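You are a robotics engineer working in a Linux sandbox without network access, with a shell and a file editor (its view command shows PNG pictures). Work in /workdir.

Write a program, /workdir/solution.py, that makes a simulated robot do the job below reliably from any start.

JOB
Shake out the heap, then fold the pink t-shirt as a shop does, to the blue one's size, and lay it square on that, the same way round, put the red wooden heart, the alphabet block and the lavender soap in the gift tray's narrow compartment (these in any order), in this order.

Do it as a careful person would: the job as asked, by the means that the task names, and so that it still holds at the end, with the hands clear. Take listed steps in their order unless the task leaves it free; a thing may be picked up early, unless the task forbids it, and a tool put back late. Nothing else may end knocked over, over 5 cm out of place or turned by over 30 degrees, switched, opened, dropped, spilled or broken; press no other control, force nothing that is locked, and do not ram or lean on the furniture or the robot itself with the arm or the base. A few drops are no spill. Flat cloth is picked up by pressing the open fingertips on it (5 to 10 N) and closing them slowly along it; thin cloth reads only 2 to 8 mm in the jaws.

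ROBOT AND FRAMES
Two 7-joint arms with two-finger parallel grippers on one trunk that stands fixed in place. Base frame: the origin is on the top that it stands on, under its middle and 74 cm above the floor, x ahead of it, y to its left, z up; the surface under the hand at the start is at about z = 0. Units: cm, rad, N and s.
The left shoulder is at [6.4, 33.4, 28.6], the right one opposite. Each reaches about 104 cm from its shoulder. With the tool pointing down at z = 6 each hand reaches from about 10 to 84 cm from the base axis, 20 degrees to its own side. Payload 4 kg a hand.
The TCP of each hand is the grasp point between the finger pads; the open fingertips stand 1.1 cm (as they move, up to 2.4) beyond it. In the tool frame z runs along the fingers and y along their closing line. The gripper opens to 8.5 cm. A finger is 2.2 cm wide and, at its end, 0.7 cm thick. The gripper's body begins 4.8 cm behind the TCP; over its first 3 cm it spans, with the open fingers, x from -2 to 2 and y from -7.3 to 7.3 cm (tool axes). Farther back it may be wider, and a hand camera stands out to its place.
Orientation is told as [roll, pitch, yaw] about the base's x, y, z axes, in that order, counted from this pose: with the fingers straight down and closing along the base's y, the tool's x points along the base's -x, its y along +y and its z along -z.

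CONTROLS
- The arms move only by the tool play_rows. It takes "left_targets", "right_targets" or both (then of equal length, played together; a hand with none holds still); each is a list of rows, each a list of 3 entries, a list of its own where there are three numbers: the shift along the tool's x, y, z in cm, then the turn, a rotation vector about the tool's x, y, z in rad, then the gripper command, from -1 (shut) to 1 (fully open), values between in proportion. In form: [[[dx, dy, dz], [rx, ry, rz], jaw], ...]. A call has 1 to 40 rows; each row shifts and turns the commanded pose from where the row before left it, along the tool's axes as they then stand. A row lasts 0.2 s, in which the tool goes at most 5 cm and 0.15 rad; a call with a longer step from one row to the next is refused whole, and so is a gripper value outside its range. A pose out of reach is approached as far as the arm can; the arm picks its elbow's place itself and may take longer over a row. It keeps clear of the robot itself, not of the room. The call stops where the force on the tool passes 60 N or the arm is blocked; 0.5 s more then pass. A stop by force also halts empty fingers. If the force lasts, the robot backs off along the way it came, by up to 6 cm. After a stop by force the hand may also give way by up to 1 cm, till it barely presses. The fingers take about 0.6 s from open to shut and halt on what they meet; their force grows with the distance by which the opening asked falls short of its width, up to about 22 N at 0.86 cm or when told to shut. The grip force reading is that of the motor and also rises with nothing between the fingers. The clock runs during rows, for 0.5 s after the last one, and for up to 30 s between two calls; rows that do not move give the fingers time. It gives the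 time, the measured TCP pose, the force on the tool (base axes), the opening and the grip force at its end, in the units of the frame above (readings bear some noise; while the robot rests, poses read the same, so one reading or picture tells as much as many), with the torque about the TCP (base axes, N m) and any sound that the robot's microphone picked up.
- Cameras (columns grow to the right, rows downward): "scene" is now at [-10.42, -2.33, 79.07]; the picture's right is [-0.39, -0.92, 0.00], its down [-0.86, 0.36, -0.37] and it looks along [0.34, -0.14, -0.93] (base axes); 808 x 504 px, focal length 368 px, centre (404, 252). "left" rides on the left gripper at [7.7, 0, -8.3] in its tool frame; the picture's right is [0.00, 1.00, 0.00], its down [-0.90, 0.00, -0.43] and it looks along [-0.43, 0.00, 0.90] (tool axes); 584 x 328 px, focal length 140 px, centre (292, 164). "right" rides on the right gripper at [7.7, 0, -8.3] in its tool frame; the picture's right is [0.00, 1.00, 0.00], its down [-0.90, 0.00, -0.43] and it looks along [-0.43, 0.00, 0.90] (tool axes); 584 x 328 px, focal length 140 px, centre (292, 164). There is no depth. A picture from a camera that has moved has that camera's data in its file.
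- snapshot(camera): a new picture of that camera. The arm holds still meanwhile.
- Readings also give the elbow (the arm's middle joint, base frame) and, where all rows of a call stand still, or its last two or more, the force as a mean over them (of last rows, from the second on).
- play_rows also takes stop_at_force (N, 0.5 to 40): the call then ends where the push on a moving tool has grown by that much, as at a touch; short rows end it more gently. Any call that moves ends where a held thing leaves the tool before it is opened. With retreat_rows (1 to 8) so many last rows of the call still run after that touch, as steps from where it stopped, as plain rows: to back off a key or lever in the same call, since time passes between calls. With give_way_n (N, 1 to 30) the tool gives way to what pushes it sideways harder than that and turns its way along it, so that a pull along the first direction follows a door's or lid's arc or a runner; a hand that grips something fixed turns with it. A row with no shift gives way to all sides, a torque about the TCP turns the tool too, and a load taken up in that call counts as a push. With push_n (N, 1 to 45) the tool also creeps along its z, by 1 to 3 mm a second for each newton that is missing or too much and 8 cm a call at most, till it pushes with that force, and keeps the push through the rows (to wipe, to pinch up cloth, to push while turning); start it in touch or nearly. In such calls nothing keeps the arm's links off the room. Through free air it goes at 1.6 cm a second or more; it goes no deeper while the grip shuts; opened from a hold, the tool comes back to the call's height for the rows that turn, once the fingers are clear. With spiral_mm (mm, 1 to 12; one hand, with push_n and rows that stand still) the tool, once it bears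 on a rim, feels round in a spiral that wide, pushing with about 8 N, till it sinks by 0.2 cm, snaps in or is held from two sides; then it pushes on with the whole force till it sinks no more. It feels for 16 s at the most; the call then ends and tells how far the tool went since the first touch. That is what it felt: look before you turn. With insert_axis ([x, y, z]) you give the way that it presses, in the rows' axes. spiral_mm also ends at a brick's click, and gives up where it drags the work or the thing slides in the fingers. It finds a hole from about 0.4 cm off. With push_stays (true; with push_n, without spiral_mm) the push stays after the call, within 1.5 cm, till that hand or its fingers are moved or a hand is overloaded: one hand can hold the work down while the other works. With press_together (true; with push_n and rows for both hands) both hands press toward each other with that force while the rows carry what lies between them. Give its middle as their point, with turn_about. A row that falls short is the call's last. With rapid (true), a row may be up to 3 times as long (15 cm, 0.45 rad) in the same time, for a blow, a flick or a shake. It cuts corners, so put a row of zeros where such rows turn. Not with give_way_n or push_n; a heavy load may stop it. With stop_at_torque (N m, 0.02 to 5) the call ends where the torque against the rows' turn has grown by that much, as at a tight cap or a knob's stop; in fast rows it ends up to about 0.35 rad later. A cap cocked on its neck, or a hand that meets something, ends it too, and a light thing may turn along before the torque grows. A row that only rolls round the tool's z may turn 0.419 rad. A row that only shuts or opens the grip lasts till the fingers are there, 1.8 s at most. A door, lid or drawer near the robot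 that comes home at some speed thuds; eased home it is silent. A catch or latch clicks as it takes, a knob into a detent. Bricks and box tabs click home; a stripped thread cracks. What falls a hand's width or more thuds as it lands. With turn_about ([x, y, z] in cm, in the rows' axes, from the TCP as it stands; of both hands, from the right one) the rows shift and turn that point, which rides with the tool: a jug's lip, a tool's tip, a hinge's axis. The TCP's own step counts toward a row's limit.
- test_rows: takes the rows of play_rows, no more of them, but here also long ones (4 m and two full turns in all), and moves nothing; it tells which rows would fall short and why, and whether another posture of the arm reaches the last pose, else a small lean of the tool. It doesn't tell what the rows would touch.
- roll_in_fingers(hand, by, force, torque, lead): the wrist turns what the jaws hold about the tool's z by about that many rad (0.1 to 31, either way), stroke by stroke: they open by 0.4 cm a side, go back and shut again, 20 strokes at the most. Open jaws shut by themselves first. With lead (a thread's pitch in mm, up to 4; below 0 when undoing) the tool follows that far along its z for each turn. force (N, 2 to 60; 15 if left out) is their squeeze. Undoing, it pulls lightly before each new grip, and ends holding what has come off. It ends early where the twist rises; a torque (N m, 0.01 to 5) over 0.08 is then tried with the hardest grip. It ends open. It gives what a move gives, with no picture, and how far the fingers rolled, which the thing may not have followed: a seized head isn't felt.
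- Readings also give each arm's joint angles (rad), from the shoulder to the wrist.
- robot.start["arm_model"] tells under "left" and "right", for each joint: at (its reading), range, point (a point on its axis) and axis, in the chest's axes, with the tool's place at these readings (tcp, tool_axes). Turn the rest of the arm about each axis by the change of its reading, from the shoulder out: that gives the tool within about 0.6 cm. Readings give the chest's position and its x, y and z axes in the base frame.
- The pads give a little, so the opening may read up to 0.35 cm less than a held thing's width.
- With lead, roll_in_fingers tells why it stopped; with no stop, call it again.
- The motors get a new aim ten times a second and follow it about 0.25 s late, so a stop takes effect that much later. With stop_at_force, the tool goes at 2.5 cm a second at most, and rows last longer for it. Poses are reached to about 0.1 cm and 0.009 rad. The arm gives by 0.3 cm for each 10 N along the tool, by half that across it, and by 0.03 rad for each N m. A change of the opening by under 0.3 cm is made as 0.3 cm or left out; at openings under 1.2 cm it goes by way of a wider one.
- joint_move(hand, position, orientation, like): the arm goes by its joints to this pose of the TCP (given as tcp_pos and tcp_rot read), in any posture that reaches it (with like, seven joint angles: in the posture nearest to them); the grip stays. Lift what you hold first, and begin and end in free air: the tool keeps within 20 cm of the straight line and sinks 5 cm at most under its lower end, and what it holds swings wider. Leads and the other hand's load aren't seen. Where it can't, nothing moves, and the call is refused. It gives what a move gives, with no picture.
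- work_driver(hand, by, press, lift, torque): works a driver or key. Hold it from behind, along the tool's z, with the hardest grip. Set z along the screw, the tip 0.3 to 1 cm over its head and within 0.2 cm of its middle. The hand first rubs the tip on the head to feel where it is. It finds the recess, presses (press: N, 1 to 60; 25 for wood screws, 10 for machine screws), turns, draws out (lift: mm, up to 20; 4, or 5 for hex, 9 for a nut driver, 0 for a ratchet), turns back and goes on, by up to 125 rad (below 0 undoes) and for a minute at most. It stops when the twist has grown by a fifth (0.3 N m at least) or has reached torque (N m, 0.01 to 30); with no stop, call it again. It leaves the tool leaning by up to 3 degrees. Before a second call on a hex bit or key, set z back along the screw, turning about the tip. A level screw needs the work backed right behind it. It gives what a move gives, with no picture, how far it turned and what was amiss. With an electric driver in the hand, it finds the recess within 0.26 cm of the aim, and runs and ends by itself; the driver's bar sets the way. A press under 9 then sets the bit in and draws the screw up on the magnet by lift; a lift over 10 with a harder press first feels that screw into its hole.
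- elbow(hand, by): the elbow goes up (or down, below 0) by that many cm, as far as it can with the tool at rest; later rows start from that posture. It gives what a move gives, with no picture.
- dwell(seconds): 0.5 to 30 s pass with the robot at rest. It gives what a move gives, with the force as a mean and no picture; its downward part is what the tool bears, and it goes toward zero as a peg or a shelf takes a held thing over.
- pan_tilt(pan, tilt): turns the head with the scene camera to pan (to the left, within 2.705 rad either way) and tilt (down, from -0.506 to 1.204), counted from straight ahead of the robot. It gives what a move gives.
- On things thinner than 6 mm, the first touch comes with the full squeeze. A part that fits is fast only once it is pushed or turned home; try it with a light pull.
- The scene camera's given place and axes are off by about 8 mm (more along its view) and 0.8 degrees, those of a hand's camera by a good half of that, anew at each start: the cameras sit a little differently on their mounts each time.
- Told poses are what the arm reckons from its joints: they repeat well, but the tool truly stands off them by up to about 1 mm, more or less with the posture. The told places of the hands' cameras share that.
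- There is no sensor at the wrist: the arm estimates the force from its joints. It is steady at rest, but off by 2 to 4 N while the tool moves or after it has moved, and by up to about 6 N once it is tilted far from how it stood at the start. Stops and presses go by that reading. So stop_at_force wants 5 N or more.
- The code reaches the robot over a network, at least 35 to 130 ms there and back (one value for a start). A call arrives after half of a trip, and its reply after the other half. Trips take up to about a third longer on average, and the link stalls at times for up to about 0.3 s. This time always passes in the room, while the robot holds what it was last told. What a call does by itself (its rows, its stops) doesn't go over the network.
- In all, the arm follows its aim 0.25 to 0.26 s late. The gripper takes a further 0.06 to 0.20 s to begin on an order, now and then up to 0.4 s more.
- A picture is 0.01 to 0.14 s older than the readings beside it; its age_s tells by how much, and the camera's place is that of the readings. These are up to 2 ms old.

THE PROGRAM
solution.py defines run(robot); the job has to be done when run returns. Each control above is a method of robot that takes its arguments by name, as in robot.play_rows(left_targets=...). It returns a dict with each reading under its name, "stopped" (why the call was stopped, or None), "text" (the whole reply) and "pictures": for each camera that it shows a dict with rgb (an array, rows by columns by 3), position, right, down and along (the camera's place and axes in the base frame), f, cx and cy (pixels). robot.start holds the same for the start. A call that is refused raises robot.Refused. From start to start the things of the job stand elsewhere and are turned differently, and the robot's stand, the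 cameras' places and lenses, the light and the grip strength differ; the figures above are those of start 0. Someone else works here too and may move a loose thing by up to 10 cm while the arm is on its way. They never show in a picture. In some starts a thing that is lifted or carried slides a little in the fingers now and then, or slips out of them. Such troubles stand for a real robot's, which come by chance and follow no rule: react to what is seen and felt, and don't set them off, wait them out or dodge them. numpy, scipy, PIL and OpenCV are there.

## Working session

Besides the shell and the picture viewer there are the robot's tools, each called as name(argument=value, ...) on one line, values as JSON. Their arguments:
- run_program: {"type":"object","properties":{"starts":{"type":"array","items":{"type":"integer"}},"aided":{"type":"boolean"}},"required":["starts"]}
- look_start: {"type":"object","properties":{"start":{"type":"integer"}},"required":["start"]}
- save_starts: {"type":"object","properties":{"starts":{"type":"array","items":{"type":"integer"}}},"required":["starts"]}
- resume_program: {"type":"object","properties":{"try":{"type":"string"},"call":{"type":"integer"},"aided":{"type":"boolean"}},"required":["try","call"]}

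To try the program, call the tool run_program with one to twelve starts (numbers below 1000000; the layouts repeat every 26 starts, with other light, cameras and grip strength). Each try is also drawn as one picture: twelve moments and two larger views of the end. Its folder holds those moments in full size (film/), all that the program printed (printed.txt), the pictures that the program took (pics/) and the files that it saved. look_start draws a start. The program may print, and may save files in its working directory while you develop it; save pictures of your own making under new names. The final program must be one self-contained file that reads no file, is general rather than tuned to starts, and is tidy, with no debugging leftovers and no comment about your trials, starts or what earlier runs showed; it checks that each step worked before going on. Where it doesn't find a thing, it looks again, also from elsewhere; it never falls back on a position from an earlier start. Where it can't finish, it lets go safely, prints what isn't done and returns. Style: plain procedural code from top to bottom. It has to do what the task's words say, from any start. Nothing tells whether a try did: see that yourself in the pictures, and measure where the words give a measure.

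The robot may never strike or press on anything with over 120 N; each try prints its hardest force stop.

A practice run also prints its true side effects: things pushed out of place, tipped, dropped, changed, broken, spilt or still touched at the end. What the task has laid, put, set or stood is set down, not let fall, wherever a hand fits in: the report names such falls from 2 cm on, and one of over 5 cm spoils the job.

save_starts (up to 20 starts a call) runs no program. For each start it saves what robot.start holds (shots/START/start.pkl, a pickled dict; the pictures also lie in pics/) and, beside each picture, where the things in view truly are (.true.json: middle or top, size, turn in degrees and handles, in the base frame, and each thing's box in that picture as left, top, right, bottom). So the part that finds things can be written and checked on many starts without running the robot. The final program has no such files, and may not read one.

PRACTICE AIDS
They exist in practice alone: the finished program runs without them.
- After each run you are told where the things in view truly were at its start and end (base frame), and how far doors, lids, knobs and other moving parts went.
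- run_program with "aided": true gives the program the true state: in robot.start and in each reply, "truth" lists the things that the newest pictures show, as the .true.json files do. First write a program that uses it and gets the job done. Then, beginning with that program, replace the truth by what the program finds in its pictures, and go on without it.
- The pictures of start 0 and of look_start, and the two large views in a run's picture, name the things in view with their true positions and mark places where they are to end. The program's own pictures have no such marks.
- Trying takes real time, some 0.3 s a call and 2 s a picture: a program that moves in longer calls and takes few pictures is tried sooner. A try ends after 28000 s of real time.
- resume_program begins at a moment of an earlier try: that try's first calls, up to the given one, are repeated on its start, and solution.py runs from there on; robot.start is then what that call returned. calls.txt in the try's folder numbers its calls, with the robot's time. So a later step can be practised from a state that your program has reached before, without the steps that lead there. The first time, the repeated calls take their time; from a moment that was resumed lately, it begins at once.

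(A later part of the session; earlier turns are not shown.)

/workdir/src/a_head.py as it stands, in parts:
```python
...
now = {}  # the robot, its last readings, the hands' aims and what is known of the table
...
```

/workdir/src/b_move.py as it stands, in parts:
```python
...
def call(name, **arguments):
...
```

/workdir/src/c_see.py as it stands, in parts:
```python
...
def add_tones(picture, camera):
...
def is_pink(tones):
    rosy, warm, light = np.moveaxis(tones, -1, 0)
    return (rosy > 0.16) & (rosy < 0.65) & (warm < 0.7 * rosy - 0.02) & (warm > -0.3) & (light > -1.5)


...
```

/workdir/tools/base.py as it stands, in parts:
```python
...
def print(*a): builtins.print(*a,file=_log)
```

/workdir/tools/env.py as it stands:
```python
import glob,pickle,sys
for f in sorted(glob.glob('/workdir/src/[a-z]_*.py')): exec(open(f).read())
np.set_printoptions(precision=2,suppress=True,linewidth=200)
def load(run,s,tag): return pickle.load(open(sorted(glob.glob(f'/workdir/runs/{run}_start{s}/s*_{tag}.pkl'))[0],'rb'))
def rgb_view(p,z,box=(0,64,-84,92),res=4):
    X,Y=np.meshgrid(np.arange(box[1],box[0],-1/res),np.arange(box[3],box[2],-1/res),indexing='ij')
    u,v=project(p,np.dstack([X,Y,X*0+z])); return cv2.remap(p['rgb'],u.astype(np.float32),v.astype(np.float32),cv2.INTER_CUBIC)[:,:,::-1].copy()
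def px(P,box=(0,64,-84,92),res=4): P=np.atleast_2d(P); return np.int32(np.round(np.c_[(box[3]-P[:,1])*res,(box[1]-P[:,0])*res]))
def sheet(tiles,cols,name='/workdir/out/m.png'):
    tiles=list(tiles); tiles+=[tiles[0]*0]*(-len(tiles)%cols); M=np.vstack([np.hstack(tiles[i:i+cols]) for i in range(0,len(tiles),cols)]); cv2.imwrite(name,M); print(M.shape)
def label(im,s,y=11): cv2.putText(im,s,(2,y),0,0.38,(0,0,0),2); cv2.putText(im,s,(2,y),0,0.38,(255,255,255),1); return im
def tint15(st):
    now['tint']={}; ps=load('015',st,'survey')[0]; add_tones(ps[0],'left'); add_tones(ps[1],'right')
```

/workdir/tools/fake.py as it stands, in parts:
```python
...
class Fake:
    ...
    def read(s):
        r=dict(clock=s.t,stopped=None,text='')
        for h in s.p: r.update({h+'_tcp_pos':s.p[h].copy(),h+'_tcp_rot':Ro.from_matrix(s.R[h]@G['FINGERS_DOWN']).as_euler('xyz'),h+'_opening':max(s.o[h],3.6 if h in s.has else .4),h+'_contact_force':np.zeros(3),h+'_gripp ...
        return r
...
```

View /workdir/out/m1.png

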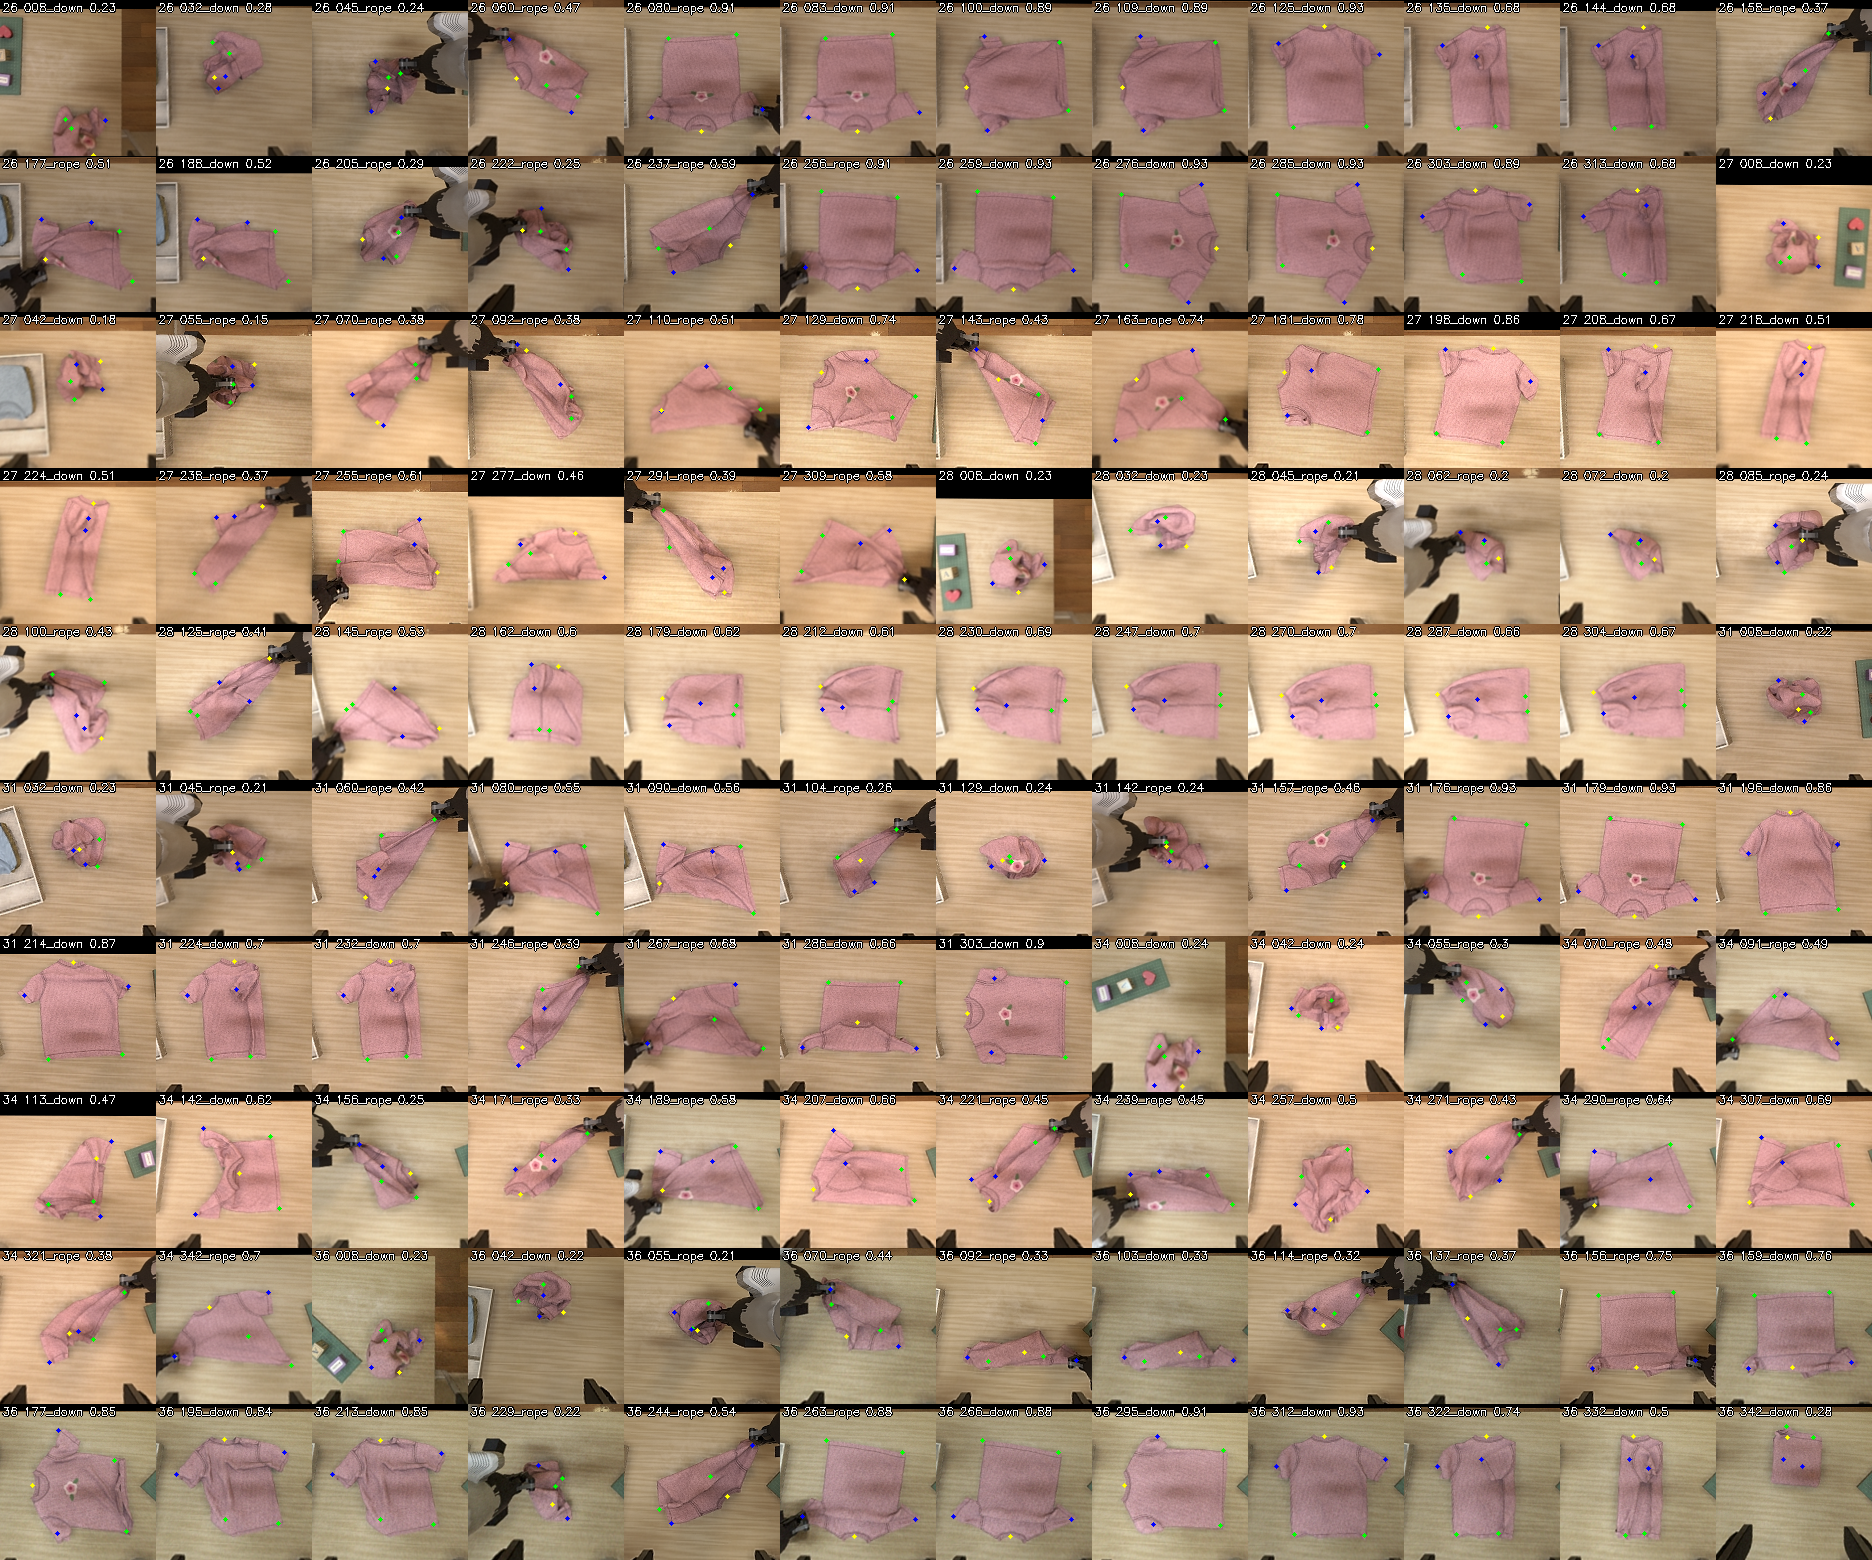

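View /workdir/out/m.png

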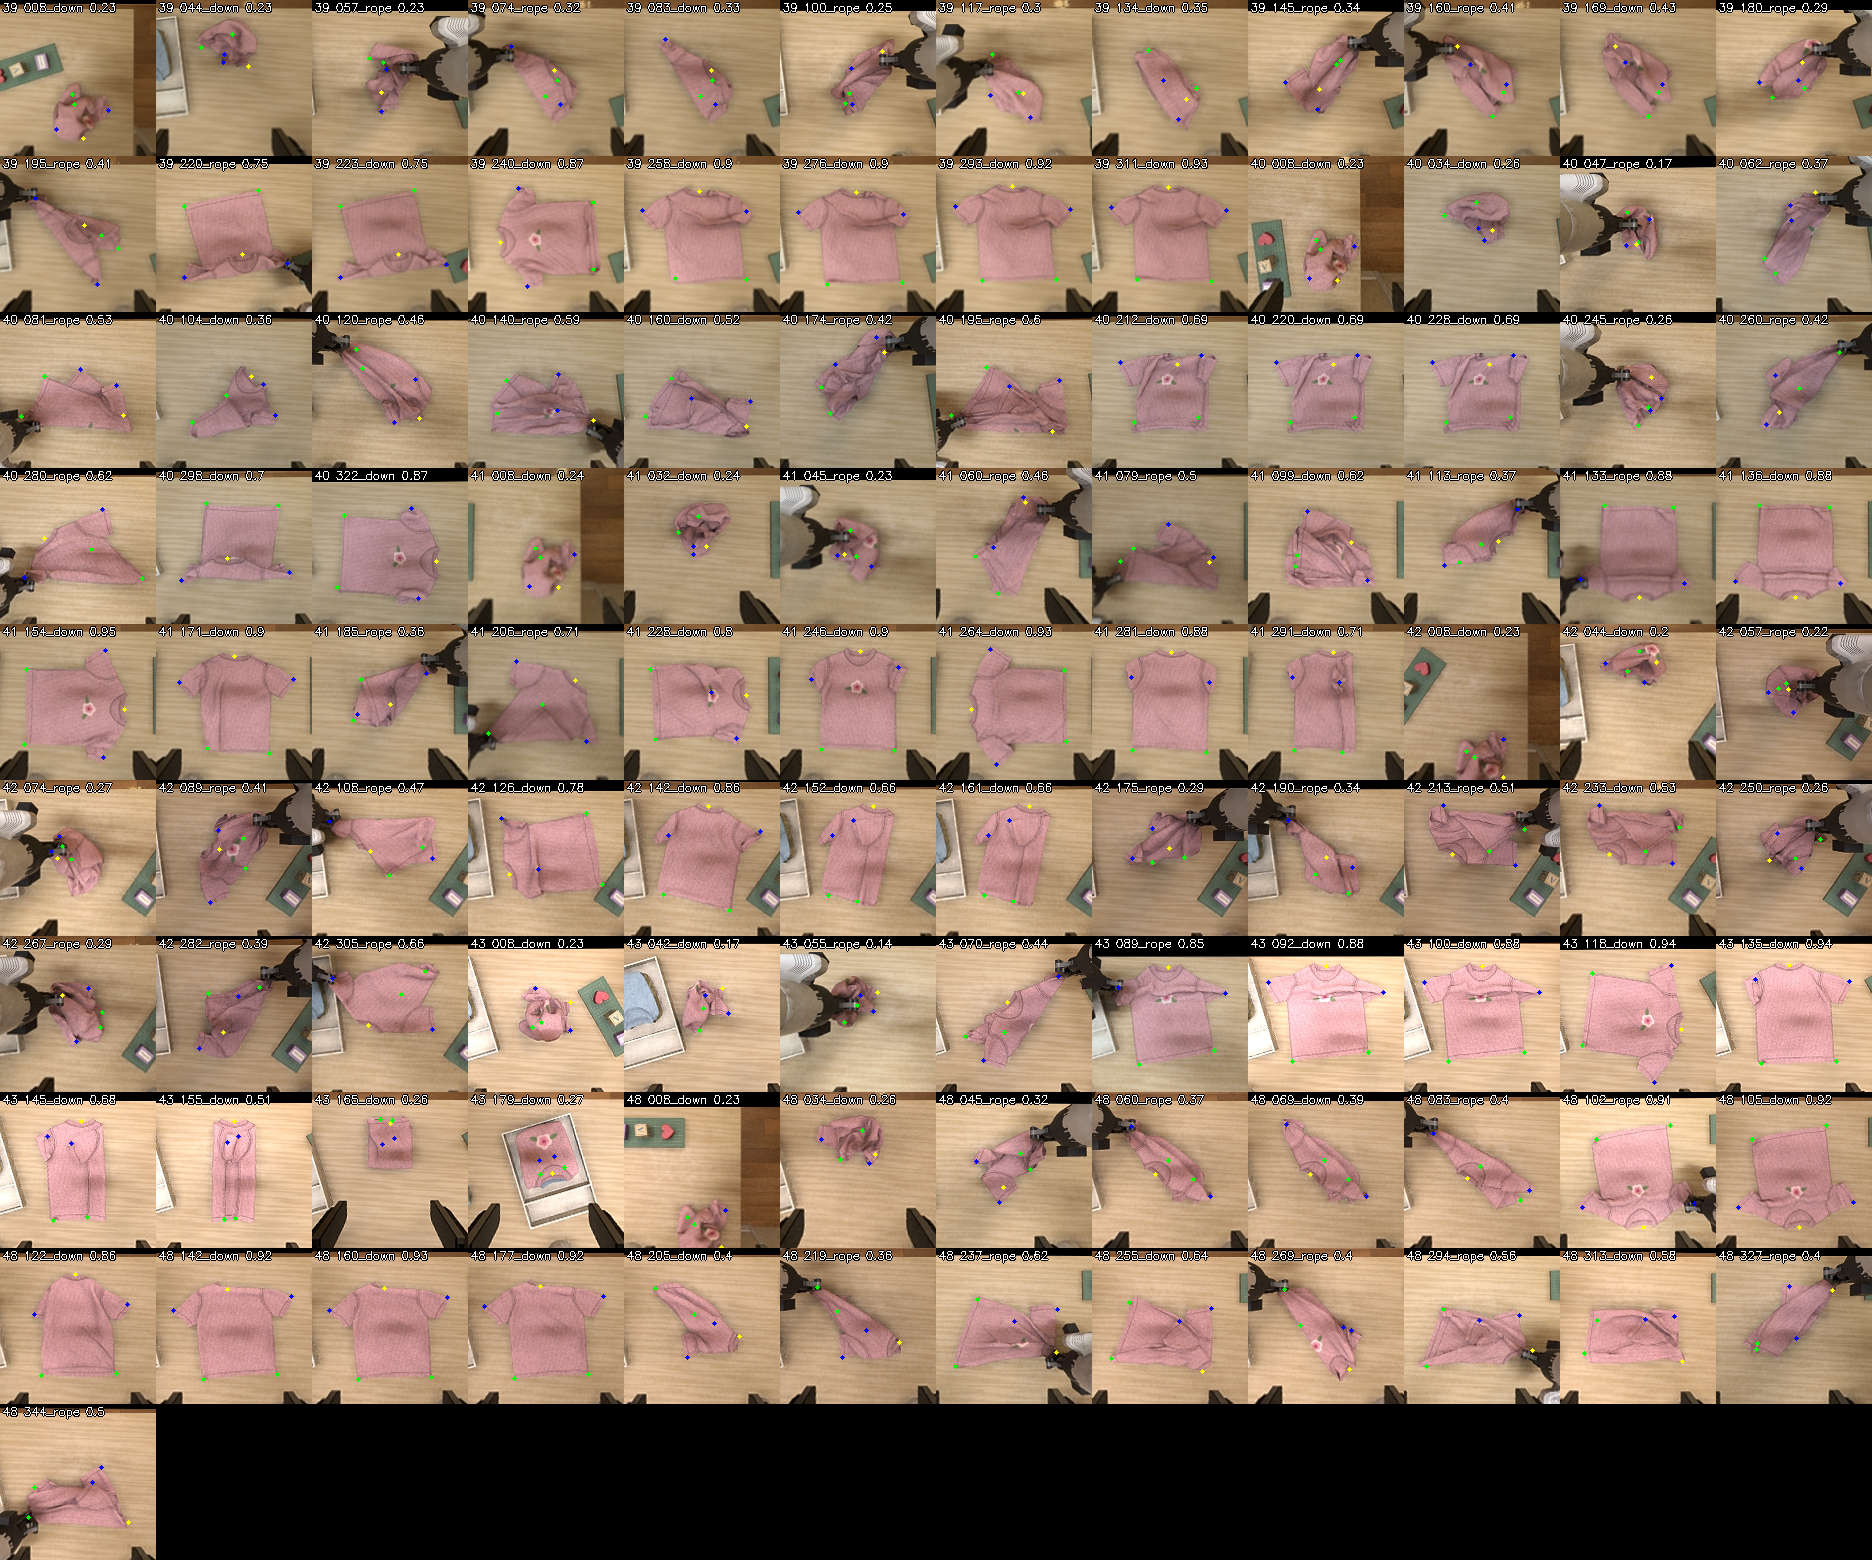

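```bash
cd /workdir; ls runs/024_start26/pics | head -8; sed -n 136,140p runs/024_start26/calls.txt | cut -c1-200; cat > tools/pv.py <<'E'
# pv.py run start:call ... : the program's own pictures at (or just before) these calls, with pink outlined
exec(open('/workdir/tools/env.py').read())
import json,re
def pic_at(run,s,n):
    d=f'/workdir/runs/{run}_start{s}'; calls=[l for l in open(d+'/calls.txt')]
    k=sum('snapshot' in l for l in calls if int(re.match(r'\D*(\d+)',l).group(1))<=n)
    f=sorted(glob.glob(d+'/pics/*.png')); return f,k
if __name__=='__main__':
    print(pic_at(sys.argv[1],26,138)[1], len(pic_at(sys.argv[1],26,138)[0]))
E
python3 tools/pv.py 024; ls runs/024_start26/pics | tail -4; cat $(ls runs/024_start26/pics/*.json | sed -n 10p) | head -c 600
```

```text
000_left.json
000_left.png
000_right.json
000_right.png
000_scene.json
000_scene.png
007_left.json
007_left.png
136 279.3 s play_rows
137 279.4 s snapshot
138 279.5 s snapshot
139 280.9 s play_rows
140 282.0 s play_rows
32 86
427_left.json
427_left.png
429_left.json
429_left.png
{"position": [46.94, -46.57, 32.74], "right": [0.0014, -1.0, -0.0041], "down": [-0.9041, -0.0029, 0.4273], "along": [-0.4273, 0.0031, -0.9041], "f": 139.6, "cx": 292.0, "cy": 164.0, "age_s": 0.029}
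```

```bash
cd /workdir; ls runs/024_start26/pics | grep png | tr '\n' ' '; echo; grep snapshot runs/024_start26/calls.txt | awk '{printf "%s ",$1}'; echo; tail -2 runs/024_start26/calls.txt
```

```text
000_left.png 000_right.png 000_scene.png 007_left.png 008_right.png 010_right.png 020_left.png 024_left.png 030_right.png 040_right.png 043_right.png 052_left.png 056_left.png 059_left.png 064_left.png 073_right.png 074_right.png 078_right.png 080_right.png 102_left.png 105_right.png 108_left.png 109_right.png 125_right.png 127_left.png 128_right.png 135_right.png 137_left.png 138_right.png 153_right.png 156_left.png 157_right.png 165_right.png 167_left.png 168_right.png 174_right.png 178_right.png 186_left.png 187_left.png 190_left.png 192_left.png 211_right.png 213_right.png 220_right.png 223_right.png 235_left.png 238_left.png 241_left.png 246_left.png 253_right.png 257_right.png 260_right.png 264_right.png 272_left.png 273_left.png 276_left.png 278_left.png 296_right.png 300_right.png 302_left.png 303_right.png 318_right.png 320_left.png 321_right.png 327_right.png 329_left.png 330_right.png 346_right.png 348_left.png 349_right.png 357_right.png 364_right.png 373_right.png 375_right.png 377_right.png 380_right.png 391_left.png 393_right.png 395_right.png 398_right.png 409_left.png 411_right.png 413_right.png 416_right.png 427_left.png 429_left.png 
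5 6 8 15 18 22 30 32 39 42 45 49 56 57 60 62 80 83 85 86 100 102 103 109 111 112 125 127 128 135 137 138 144 147 154 155 158 160 177 179 186 188 199 202 205 209 216 219 222 226 233 234 237 239 256 259 261 262 276 278 279 285 287 288 303 305 306 313 320 328 330 332 335 345 347 349 352 362 364 366 369 379 381 
381 744.9 s snapshot
382 746.4 s play_rows
```

```bash
cd /workdir; cat > tools/pv.py <<'E'
# pv.py run start:call[:n] ... : the program's last n pictures up to these calls, with what counts as pink outlined
exec(open('/workdir/tools/env.py').read())
import json,re
def pics_of(run,s):
    d=f'/workdir/runs/{run}_start{s}'; ns=[int(l.split()[0]) for l in open(d+'/calls.txt') if 'snapshot' in l]
    return dict(zip(ns,sorted(glob.glob(d+'/pics/*.png'),key=lambda f:(int(f.split('/')[-1].split('_')[0]),f))[3:]))
def pic(run,s,n,toned=True):
    f=pics_of(run,s)[n]; p={k:np.array(v) if isinstance(v,list) else v for k,v in json.load(open(f[:-4]+'.json')).items()}
    p['rgb']=cv2.imread(f)[:,:,::-1].copy(); p['cam']=f[:-4].split('_')[-1]
    now['tint']=pickle.load(open(sorted(glob.glob(f'/workdir/runs/{run}_start{s}/s*.pkl'))[1],'rb'))[2]
    return add_tones(p,p['cam'])
if __name__=='__main__' and sys.argv[0].endswith('pv.py'):
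    tiles=[]
    for a in sys.argv[2:]:
        s,n,*k=map(int,a.split(':')); 
        for m in [m for m in pics_of(sys.argv[1],s) if m<=n][-(k[0] if k else 1):]:
            p=pic(sys.argv[1],s,m); im=p['rgb'][:,:,::-1].copy()
            cv2.drawContours(im,cv2.findContours(is_pink(p['tones']).astype(np.uint8),cv2.RETR_LIST,cv2.CHAIN_APPROX_NONE)[0],-1,(0,255,0),1)
            tiles.append(label(im[30:290,137:447].copy(),f"{s}:{m} {p['cam']} {p['position'].round(0)}"))
    sheet(tiles,6)
E
python3 tools/pv.py 024 26:103:2 26:138:2 26:179 26:279:2 31:226:2 42:155:2 36:346:2 40:214:2 43:94:2 28:66 39:76 39:162 48:62 36:94
```

```text
(1040, 1860, 3)
```

View /workdir/out/m.png

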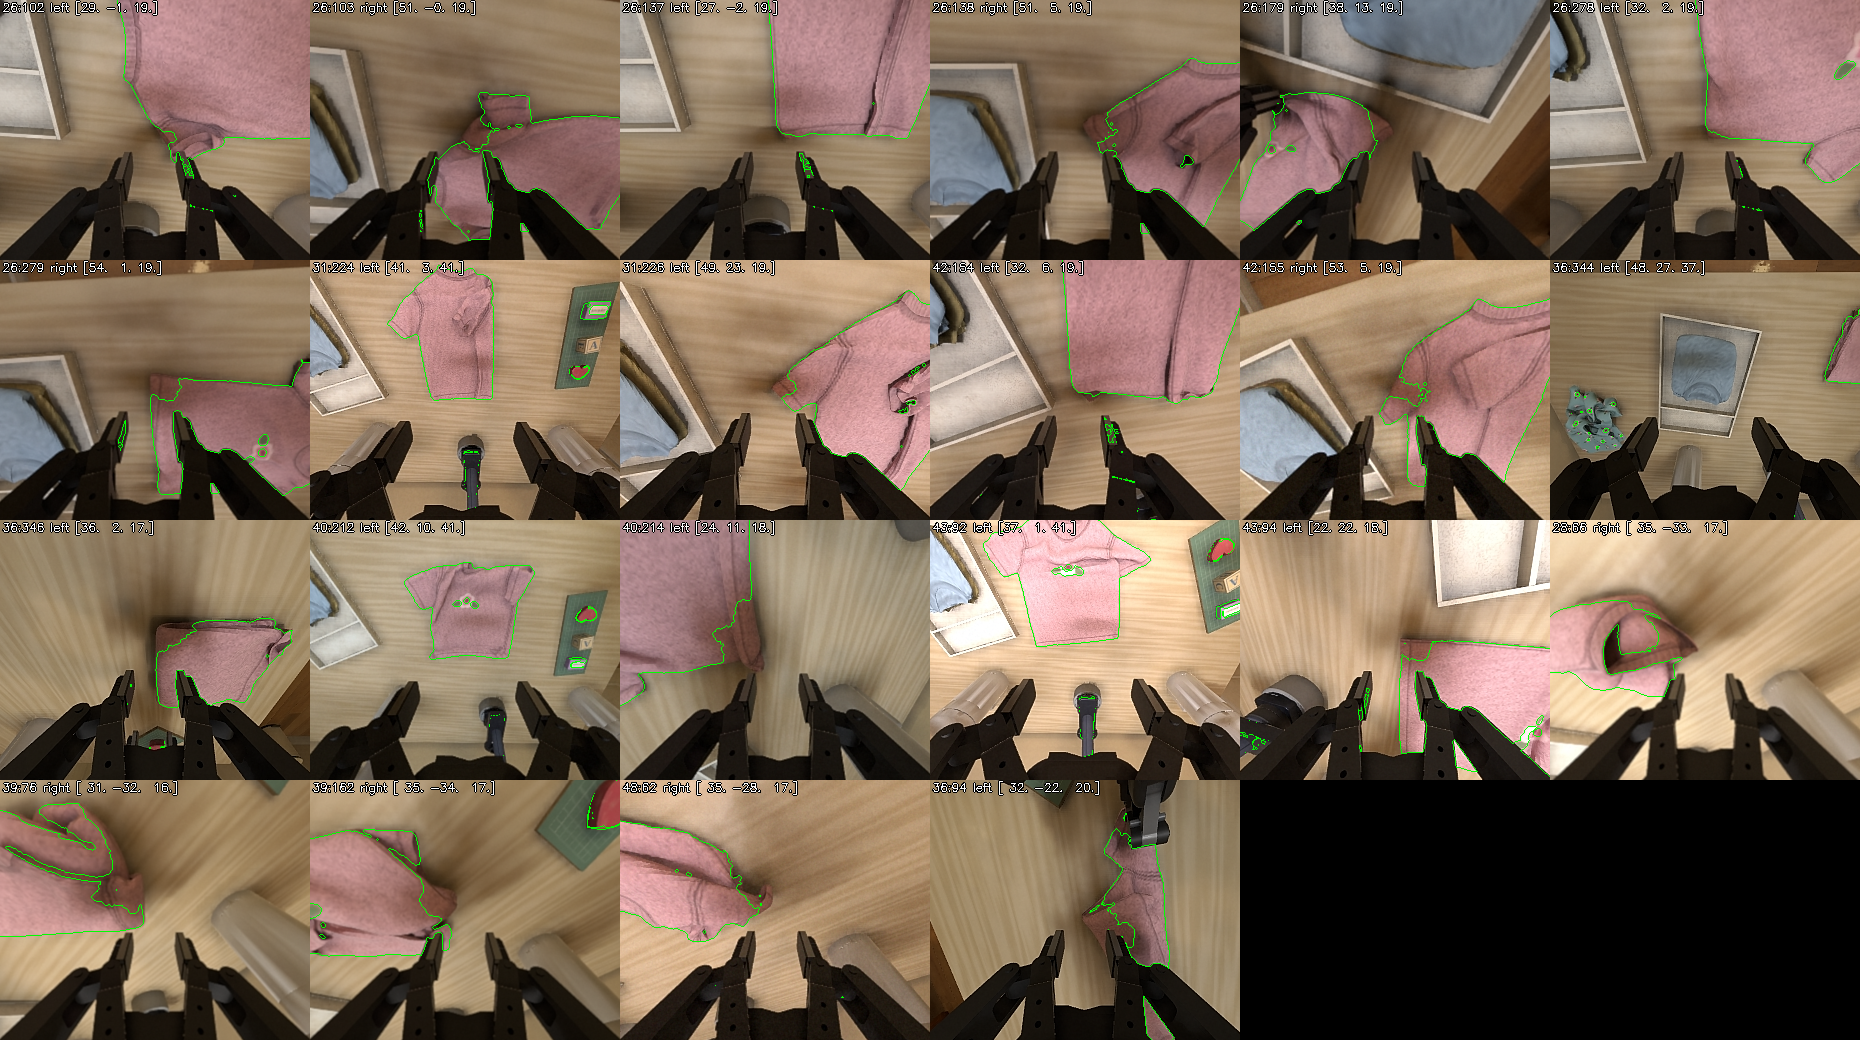

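```bash
cd /workdir; cat > /tmp/a.py <<'E'
exec(open('/workdir/tools/pv.py').read())
tiles=[]
for s,n in [(26,103),(26,138),(26,179),(26,279),(31,226),(42,155),(36,346),(40,214),(43,94),(28,66),(39,76),(39,162),(48,62),(36,94)]:
    p=pic('024',s,n); T=p['tones'][110:200,237:347]
    row=[cv2.resize(p['rgb'][110:200,237:347,::-1],None,fx=1.4,fy=1.4)]
    for k,(lo,hi) in enumerate(((-.1,.6),(-.4,.6))):
        row.append(cv2.resize(cv2.applyColorMap(np.uint8(np.clip((T[...,k]-lo)/(hi-lo),0,1)*255),cv2.COLORMAP_TURBO),None,fx=1.4,fy=1.4))
    tiles.append(np.hstack(row))
    dark=(T[...,2]<-.35)&(T[...,2]>-1.3)
    r=T[...,0]; print(s,n,'pink lit',np.median(T[is_pink(T)],axis=0),'shade pink',np.median(T[dark&(r>.22)&~is_pink(T)],axis=0),'shade table',np.percentile(T[dark&(r<.15)],[50,90],axis=0).ravel())
sheet(tiles,4)
E
python3 /tmp/a.py
```

```text
26 103 pink lit [ 0.39  0.07 -0.45] shade pink [ 0.33  0.28 -0.77] shade table [ 0.    0.13 -0.58  0.05  0.38 -0.38]
26 138 pink lit [ 0.39  0.12 -0.57] shade pink [ 0.31  0.3  -0.75] shade table [-0.01  0.15 -0.57  0.02  0.33 -0.38]
26 179 pink lit [ 0.42 -0.01 -0.28] shade pink [ 0.31  0.3  -0.75] shade table [-0.02  0.22 -0.68  0.05  0.36 -0.43]
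26 279 pink lit [ 0.38  0.08 -0.39] shade pink [ 0.32  0.28 -0.63] shade table [-0.01  0.18 -0.49  0.02  0.33 -0.37]
31 226 pink lit [ 0.38 -0.01 -0.13] shade pink [ 0.31  0.32 -0.55] shade table [-0.02  0.19 -0.58  0.07  0.41 -0.38]
42 155 pink lit [ 0.39  0.08 -0.33] shade pink [ 0.33  0.28 -0.58] shade table [-0.    0.17 -0.55  0.06  0.33 -0.38]
36 346 pink lit [ 0.39 -0.   -0.22] shade pink [ 0.31  0.28 -0.77] shade table [-0.02  0.2  -0.67  0.01  0.35 -0.4 ]
40 214 pink lit [ 0.38  0.17 -0.54] shade pink [ 0.32  0.31 -0.73] shade table [-0.02  0.15 -0.71  0.05  0.38 -0.39]
43 94 pink lit [ 0.37  0.02 -0.27] shade pink [ 0.33  0.26 -0.66] shade table [-0.02  0.16 -0.54  0.03  0.37 -0.37]
28 66 pink lit [ 0.36  0.01 -0.4 ] shade pink [ 0.3   0.3  -0.79] shade table [-0.04  0.26 -0.59 -0.    0.4  -0.43]
39 76 pink lit [ 0.36  0.04 -0.37] shade pink [ 0.31  0.28 -0.79] shade table [-0.05  0.24 -0.59 -0.01  0.37 -0.41]
39 162 pink lit [ 0.36  0.07 -0.47] shade pink [ 0.3   0.3  -0.72] shade table [-0.04  0.23 -0.59 -0.01  0.39 -0.45]
48 62 pink lit [ 0.37  0.06 -0.31] shade pink [ 0.29  0.24 -0.64] shade table [-0.03  0.18 -0.48  0.01  0.28 -0.37]
36 94 pink lit [ 0.39  0.08 -0.43] shade pink [ 0.32  0.27 -0.73] shade table [ 0.    0.16 -0.57  0.05  0.34 -0.4 ]
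(504, 1848, 3)
```

```bash
cd /workdir; for a in 39:258:271 48:142:155 48:177:196 41:291:304 26:303:315 31:78:82 31:115:124 36:195:208; do IFS=: read s a b <<< $a; echo "== $s"; awk -v a=$a -v b=$b '{n=substr($1,2)+0} n>=a && n<=b' runs/024_start$s/log.txt | grep -v -E "STATE|ready" | cut -c1-175; done; python3 tools/pv.py 024 39:265:3 48:149:3 41:298:3 48:180:2 26:314:1
```

```text
== 39
[258 522] lay_by_end -1 face 1 [ 20.9 -19.    3.1] home heading 0.0 strain 0.3 of 1
[264 530] pinched l:[ 20.3 -10.2   1.4] F[-0.2 -0.6  0.2] o0.36 g8.5 r:[ 21.9 -31.    1.9] F[-1.3 -0.9 -1.2] o0.0 g25.9
[269 536] pinched l:[ 20.3 -10.2   1.4] F[-0.2 -0.5  0.1] o0.36 g8.3 r:[ 22.1 -31.    1.7] F[ 0.5  0.2 -0.8] o0.0 g23.9
[270 539] TROUBLE folding the pink a pinch took no cloth
[270 539] at l:[ 23.8 -10.    9.8] F[-0.2 -2.5 -0.9] o1.85 g0.0 r:[ 25.6 -30.5   9.7] F[-1.6 -0.9 -2.3] o1.79 g0.1
== 48
[142 282] lay_by_end -1 face 1 [ 20.9 -12.    3.1] home heading 0.0 strain 0.27 of 1
[148 291] pinched l:[20.5 -3.8  1.3] F[1.7 0.8 0.3] o0.42 g7.8 r:[ 21.  -25.2   2. ] F[-0.6  0.2 -0.7] o0.0 g20.9
[153 297] pinched l:[20.5 -3.8  1.3] F[1.8 0.9 0.3] o0.42 g7.9 r:[ 21.4 -25.2   1.9] F[ 1.1  1.1 -0.3] o0.0 g21.1
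[154 300] TROUBLE folding the pink a pinch took no cloth
[154 300] at l:[24.  -3.7  9.6] F[ 0.4  1.3 -0.1] o1.79 g0.1 r:[ 24.9 -24.8   9.9] F[0.4 0.2 0.6] o1.79 g0.1
== 48
[177 337] lay_by_end -1 face 1 [ 20.9 -12.    3.1] home heading 0.0 strain 0.26 of 1
[183 346] pinched l:[21.1 -2.2  1.3] F[0.  1.5 0.2] o0.3 g26.1 r:[ 20.8 -23.5   1.9] F[ 0.2  1.4 -2.2] o0.0 g21.0
[188 352] pinched l:[21.1 -2.2  1.3] F[-0.5  1.6  0.5] o0.3 g26.0 r:[ 21.  -23.4   1.5] F[-1.5  0.  -1.1] o0.19 g3.4
[194 360] STOP stopped in row 1 (right hand): the force on the tool passed its limit at 60 N (the readings are from after the stop); the commanded pose is now the measured one
[194 360] TROUBLE folding the pink stopped in row 1 (right hand): the force on the tool passed its limit at 60 N (the readings are from after the stop); the commanded pose is 
[194 360] at l:[36.3  0.8 43.6] F[ 0.9 -0.1 -0.2] o0.3 g25.8 r:[ 36.3 -24.6  43.8] F[-0.1  1.3  0.5] o0.04 g0.0
== 41
[291 578] pair 0.34 [46.2 32.8  1.   3.1  0.   0.   0. ] [21.4 30.3  1.   3.1  0.   0.   0. ]
[297 587] pinched l:[46.  28.8  1.5] F[-0.4  1.1 -0.2] o0.46 g9.2 r:[21.3 28.4  1.5] F[-0.8  0.2  1.6] o0.04 g0.0
[302 593] pinched l:[46.  28.8  1.5] F[-0.4  1.  -0.2] o0.46 g8.8 r:[21.2 27.4  1.4] F[-1.  -1.1  0.6] o0.08 g0.1
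[303 596] TROUBLE folding the pink a pinch took no cloth
[303 596] at l:[45.8 25.2  9.7] F[-0.7  1.4  0.1] o1.79 g0.1 r:[21.1 24.   9.7] F[-2.4 -0.7  1.4] o1.79 g0.0
== 26
[303 585] pair 0.26 [ 20.8 -28.3   1.    3.2   0.    0.    0. ] [ 44.7 -31.5   1.    3.2   0.    0.    0. ]
[309 594] pinched l:[ 20.8 -26.4   1.2] F[-0.4  0.3  0.2] o0.23 g7.6 r:[ 44.6 -27.9   1.4] F[-2.4 -0.3 -0.5] o0.44 g34.1
[310 598] turned l:[ 20.7 -20.2   1.2] F[-0.4 -0.8  0.8] o0.23 g7.6 r:[ 44.6 -18.2   1.2] F[0.  0.9 2.1] o0.39 g33.1
[313 604] pair 0.07 [22.3 -4.3  1.   3.2  0.   0.   0. ] [40.3  6.3  1.   3.2  0.   0.   0. ]
[314 608] STOP stopped in row 12 (right hand): the arm was blocked (hand on the other arm); the commanded pose is now the measured one
[314 608] TROUBLE folding the pink stopped in row 12 (right hand): the arm was blocked (hand on the other arm); the commanded pose is now the measured one
[314 608] at l:[23.7 -2.5  7.9] F[0.8 0.3 1.6] o4.11 g0.0 r:[38.3 -4.2  8.1] F[ 1.  -0.4  1. ] o4.03 g0.0
== 31
[80 157] CORNERS hem 1.02 open 0.55 top 3.7
[81 161] TROUBLE folding the pink a hand fell short by 11 cm
[81 161] at l:[24.8 23.8  0.8] F[-1.8 -0.3  0.6] o0.32 g20.8 r:[37.9 16.4 15.7] F[ 1.8 -1.6 -0.2] o5.4 g0.1
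== 31
[120 225] span 32.77 8.5
[123 236] STOP stopped in row 28 (left hand): the held thing left the tool; the commanded pose is now the measured one
[123 236] TROUBLE folding the pink stopped in row 28 (left hand): the held thing left the tool; the commanded pose is now the measured one
[123 236] at l:[34.   2.9 44.9] F[-0.4 -1.4 -1.6] o0.0 g17.0 r:[ 39.9 -23.9  38. ] F[0.1 1.7 0.9] o4.0 g0.0
== 36
[201 404] pinched l:[40.1 15.1 30. ] F[1.3 0.1 0.5] o4.05 g0.0 r:[ 25.4 -19.9   1.5] F[ 0.2  0.7 -0.8] o0.08 g0.0
[206 411] pinched l:[40.  15.1 30. ] F[1.3 0.1 0.5] o4.05 g0.1 r:[ 26.2 -19.8   1.4] F[-1.4  0.7 -0.8] o0.0 g0.1
[207 413] TROUBLE folding the pink a pinch took no cloth
[207 413] at l:[40.1 15.  30. ] F[1.3 0.  0.6] o4.05 g0.0 r:[ 29.5 -18.9   9.6] F[-0.8  1.3 -0.5] o1.81 g0.1
(520, 1860, 3)
```

```bash
cd /workdir; sh() { awk -v a=$2 -v b=$3 '{n=substr($1,2)+0} n>=a && n<=b' runs/024_start$1/log.txt | sed -E "s/\{'name[^[]*(\[[^]]*\]).*/T\1/; s/F\[[^]]*\]//g" | cut -c1-170; }; echo 36; sh 36 352 440 | grep -v " at l" | head -40; echo 28; sh 28 318 400 | grep -E "near|search|item" | head -6; echo 42;  sh 42 14 45 | grep -v " at l"; sh 42 322 800 | grep -E "near|took|set d|TROU|board " | awk '!s[$3$4$5$6$7$8]++' | head -24
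```

```text
36
[352 686] board [ 28.4 -46.1   0.8] T[28.8, -45.8, 0.4]
[356 698] pushed l:[40. 15. 30.]  o4.05 g0.0 r:[ 29.3 -44.9   0.3]  o3.0 g0.0
[360 705] board [ 38.7 -35.2   0.8] T[39.1, -34.8, 0.4]
[362 706] board [ 38.7 -35.2   0.8] T[39.1, -34.8, 0.4]
[366 716] pushed l:[40. 15. 30.]  o4.05 g0.1 r:[ 32.3 -29.2   0.1]  o3.04 g0.2
[370 720] board [ 27.1 -25.7   0.8] T[28.1, -24.7, 0.4]
[374 728] pushed l:[40. 15. 30.]  o4.05 g0.0 r:[ 18.5 -35.    1. ]  o2.96 g0.1
[378 733] board [ 27.1 -25.6   0.8] T[28.2, -24.6, 0.4]
[380 735] search block [ 27.1 -25.6] [ 27.8 -24.9   0.9] 0.16 T[28.1, -24.7, 2.6]
[380 735] item block right [ 27.8 -24.9   1.5   4.    0.    0.    0. ] [23.6 36.8  1.5  2.9  0.   0.   0. ] 0.81
[382 740] tray [33.2 27.6 -0.2] 0.1 T[22.1, 30.0, 0.5]
[382 740] item block right [ 27.8 -24.9   1.5   4.    0.    0.    0. ] [22.7 35.9  1.5  3.   0.   0.   0. ] 0.09
[385 745] near block [ 28.2 -25.4   0.9] T[28.1, -24.7, 2.6]
[388 751] took l:[40.  62.9 30. ]  o4.05 g0.0 r:[ 28.2 -25.4   1.2]  o3.59 g30.6
[396 767] set down l:[40.  62.9 30. ]  o4.05 g0.1 r:[23.7 35.8  2.2]  o3.59 g30.9
[399 774] search block [22.7 35.9] [24.5 35.8  1.5] 0.15 T[24.5, 35.7, 1.8]
[401 777] search soap [ 27.1 -25.6] [ 22.3 -30.7   0.7] 0.15 T[23.0, -30.2, 1.9]
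[401 777] item soap right [ 22.3 -30.7   1.5   2.3   0.    0.    0. ] [21.6 29.6  1.5  3.   0.   0.   0. ] 0.19
[403 782] tray None 0.04 T[31.0, 48.4, 0.5]
[405 784] tray None 0.03 T[31.0, 48.4, 0.5]
[405 784] TROUBLE putting the soap the tray is not in sight
[411 793] search soap [ 27.1 -25.6] [ 22.3 -30.7   0.8] 0.15 T[23.0, -30.2, 1.9]
[411 793] item soap right [ 22.3 -30.7   1.5   2.4   0.    0.    0. ] [21.6 29.6  1.5  3.   0.   0.   0. ] 0.19
[413 798] tray None 0.03 T[31.0, 48.4, 0.5]
[415 800] tray None 0.03 T[31.0, 48.4, 0.5]
[415 800] TROUBLE putting the soap the tray is not in sight
[421 809] search soap [ 27.1 -25.6] [ 22.4 -30.7   0.7] 0.15 T[23.0, -30.2, 1.9]
[421 809] item soap right [ 22.4 -30.7   1.5   2.3   0.    0.    0. ] [21.6 29.6  1.5  3.   0.   0.   0. ] 0.19
[423 813] tray None 0.03 T[31.0, 48.4, 0.5]
[425 816] tray None 0.03 T[31.0, 48.4, 0.5]
[425 816] TROUBLE putting the soap the tray is not in sight
[431 825] search soap [ 27.1 -25.6] [ 22.3 -30.8   0.7] 0.15 T[23.0, -30.2, 1.9]
[431 825] item soap right [ 22.3 -30.8   1.5   2.3   0.    0.    0. ] [21.6 29.6  1.5  3.   0.   0.   0. ] 0.19
[433 829] tray None 0.03 T[31.0, 48.4, 0.5]
[435 831] tray None 0.03 T[31.0, 48.4, 0.5]
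[435 831] TROUBLE putting the soap the tray is not in sight
28
[334 646] search block [ 27.  -36.7] [ 26.  -36.6   0.2] 0.16 T[26.9, -36.5, 2.6]
[334 646] item block left [ 26.  -36.6   1.5   1.8   0.    0.    0. ] [25.8 20.6  1.5  3.3  0.   0.   0. ] 0.8
[336 649] item block left [ 26.  -36.6   1.5   1.8   0.    0.    0. ] [25.4 19.7  1.5  3.4  0.   0.   0. ] 0.09
[339 657] near block [ 31.6 -28.2   0.5] T[26.9, -36.5, 2.6]
[345 667] search block [ 27.  -36.7] [ 26.1 -36.6   0.2] 0.16 T[26.9, -36.5, 2.6]
[345 667] item block left [ 26.1 -36.6   1.5   1.8   0.    0.    0. ] [25.4 19.7  1.5  3.4  0.   0.   0. ] 0.09
42
[19 54] rope right [34.7  7.5 -0.8] hang 20.5
[20 57] stops [array([ 37.8, -20.2]), array([ 29.2, -32.5])]
[22 59] board [ 40.2 -21.8  -0.6] T[40.7, -21.7, 0.4]
[26 68] pushed l:[40. 15. 30.]  o4.03 g0.1 r:[ 49.5 -28.2   0.2]  o2.95 g0.1
[30 72] board [ 37.7 -19.9  -0.6] T[38.1, -19.8, 0.4]
[32 73] board [ 37.8 -19.9  -0.6] T[38.1, -19.8, 0.4]
[36 83] pushed l:[40. 15. 30.]  o4.03 g0.1 r:[ 32.5 -27.4   0.2]  o3.02 g0.0
[40 88] board [ 28.9 -32.5  -0.6] T[29.2, -32.5, 0.4]
[40 88] place [21.4 -3.2 -0.2] 0.06
[44 93] STATE area 187 body 2.29 hem 1.60 face 1 [51.1  2.2 -2.7] open 0.20 top 8.3
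[322 609] TROUBLE folding the pink time ran out before the shirt lay flat
[328 618] board [ 28.8 -32.5  -0.6] T[29.2, -32.5, 0.4]
[340 642] TROUBLE putting the boar the board is not in sight
[591 868] near block [ 37.9 -20.9   1.1] T[38.1, -20.4, 2.6]
[594 874] took l:[40.  56.9 30. ]  o4.0 g0.0 r:[ 38.  -21.    1.1]  o3.6 g28.4
[598 884] set down l:[40. 57. 30.]  o4.0 g0.0 r:[24.7 30.   0.7]  o3.6 g29.0
[624 919] near soap None T[31.8, -16.1, 1.9]
[624 919] TROUBLE putting the soap the soap is not where it was
[651 956] near soap [ 31.3 -16.3  -0.7] T[31.8, -16.1, 1.9]
[654 962] took l:[40.  50.7 30. ]  o3.96 g0.1 r:[ 31.4 -16.4   1. ]  o3.6 g28.4
[655 964] TROUBLE putting the soap stopped in row 3 (right hand): the held thing left the tool; the commanded pose is now the measured one
[682 999] near soap None T[31.4, -16.2, 1.9]
[774 1124] near heart [ 43.9 -25.2  -0.8] T[44.4, -24.9, 1.7]
[777 1130] took l:[40.  44.4 30. ]  o4.18 g0.1 r:[ 44.  -25.2   1. ]  o3.85 g27.5
[779 1136] TROUBLE putting the hear stopped in row 21 (right hand): the held thing left the tool; the commanded pose is now the measured one
```

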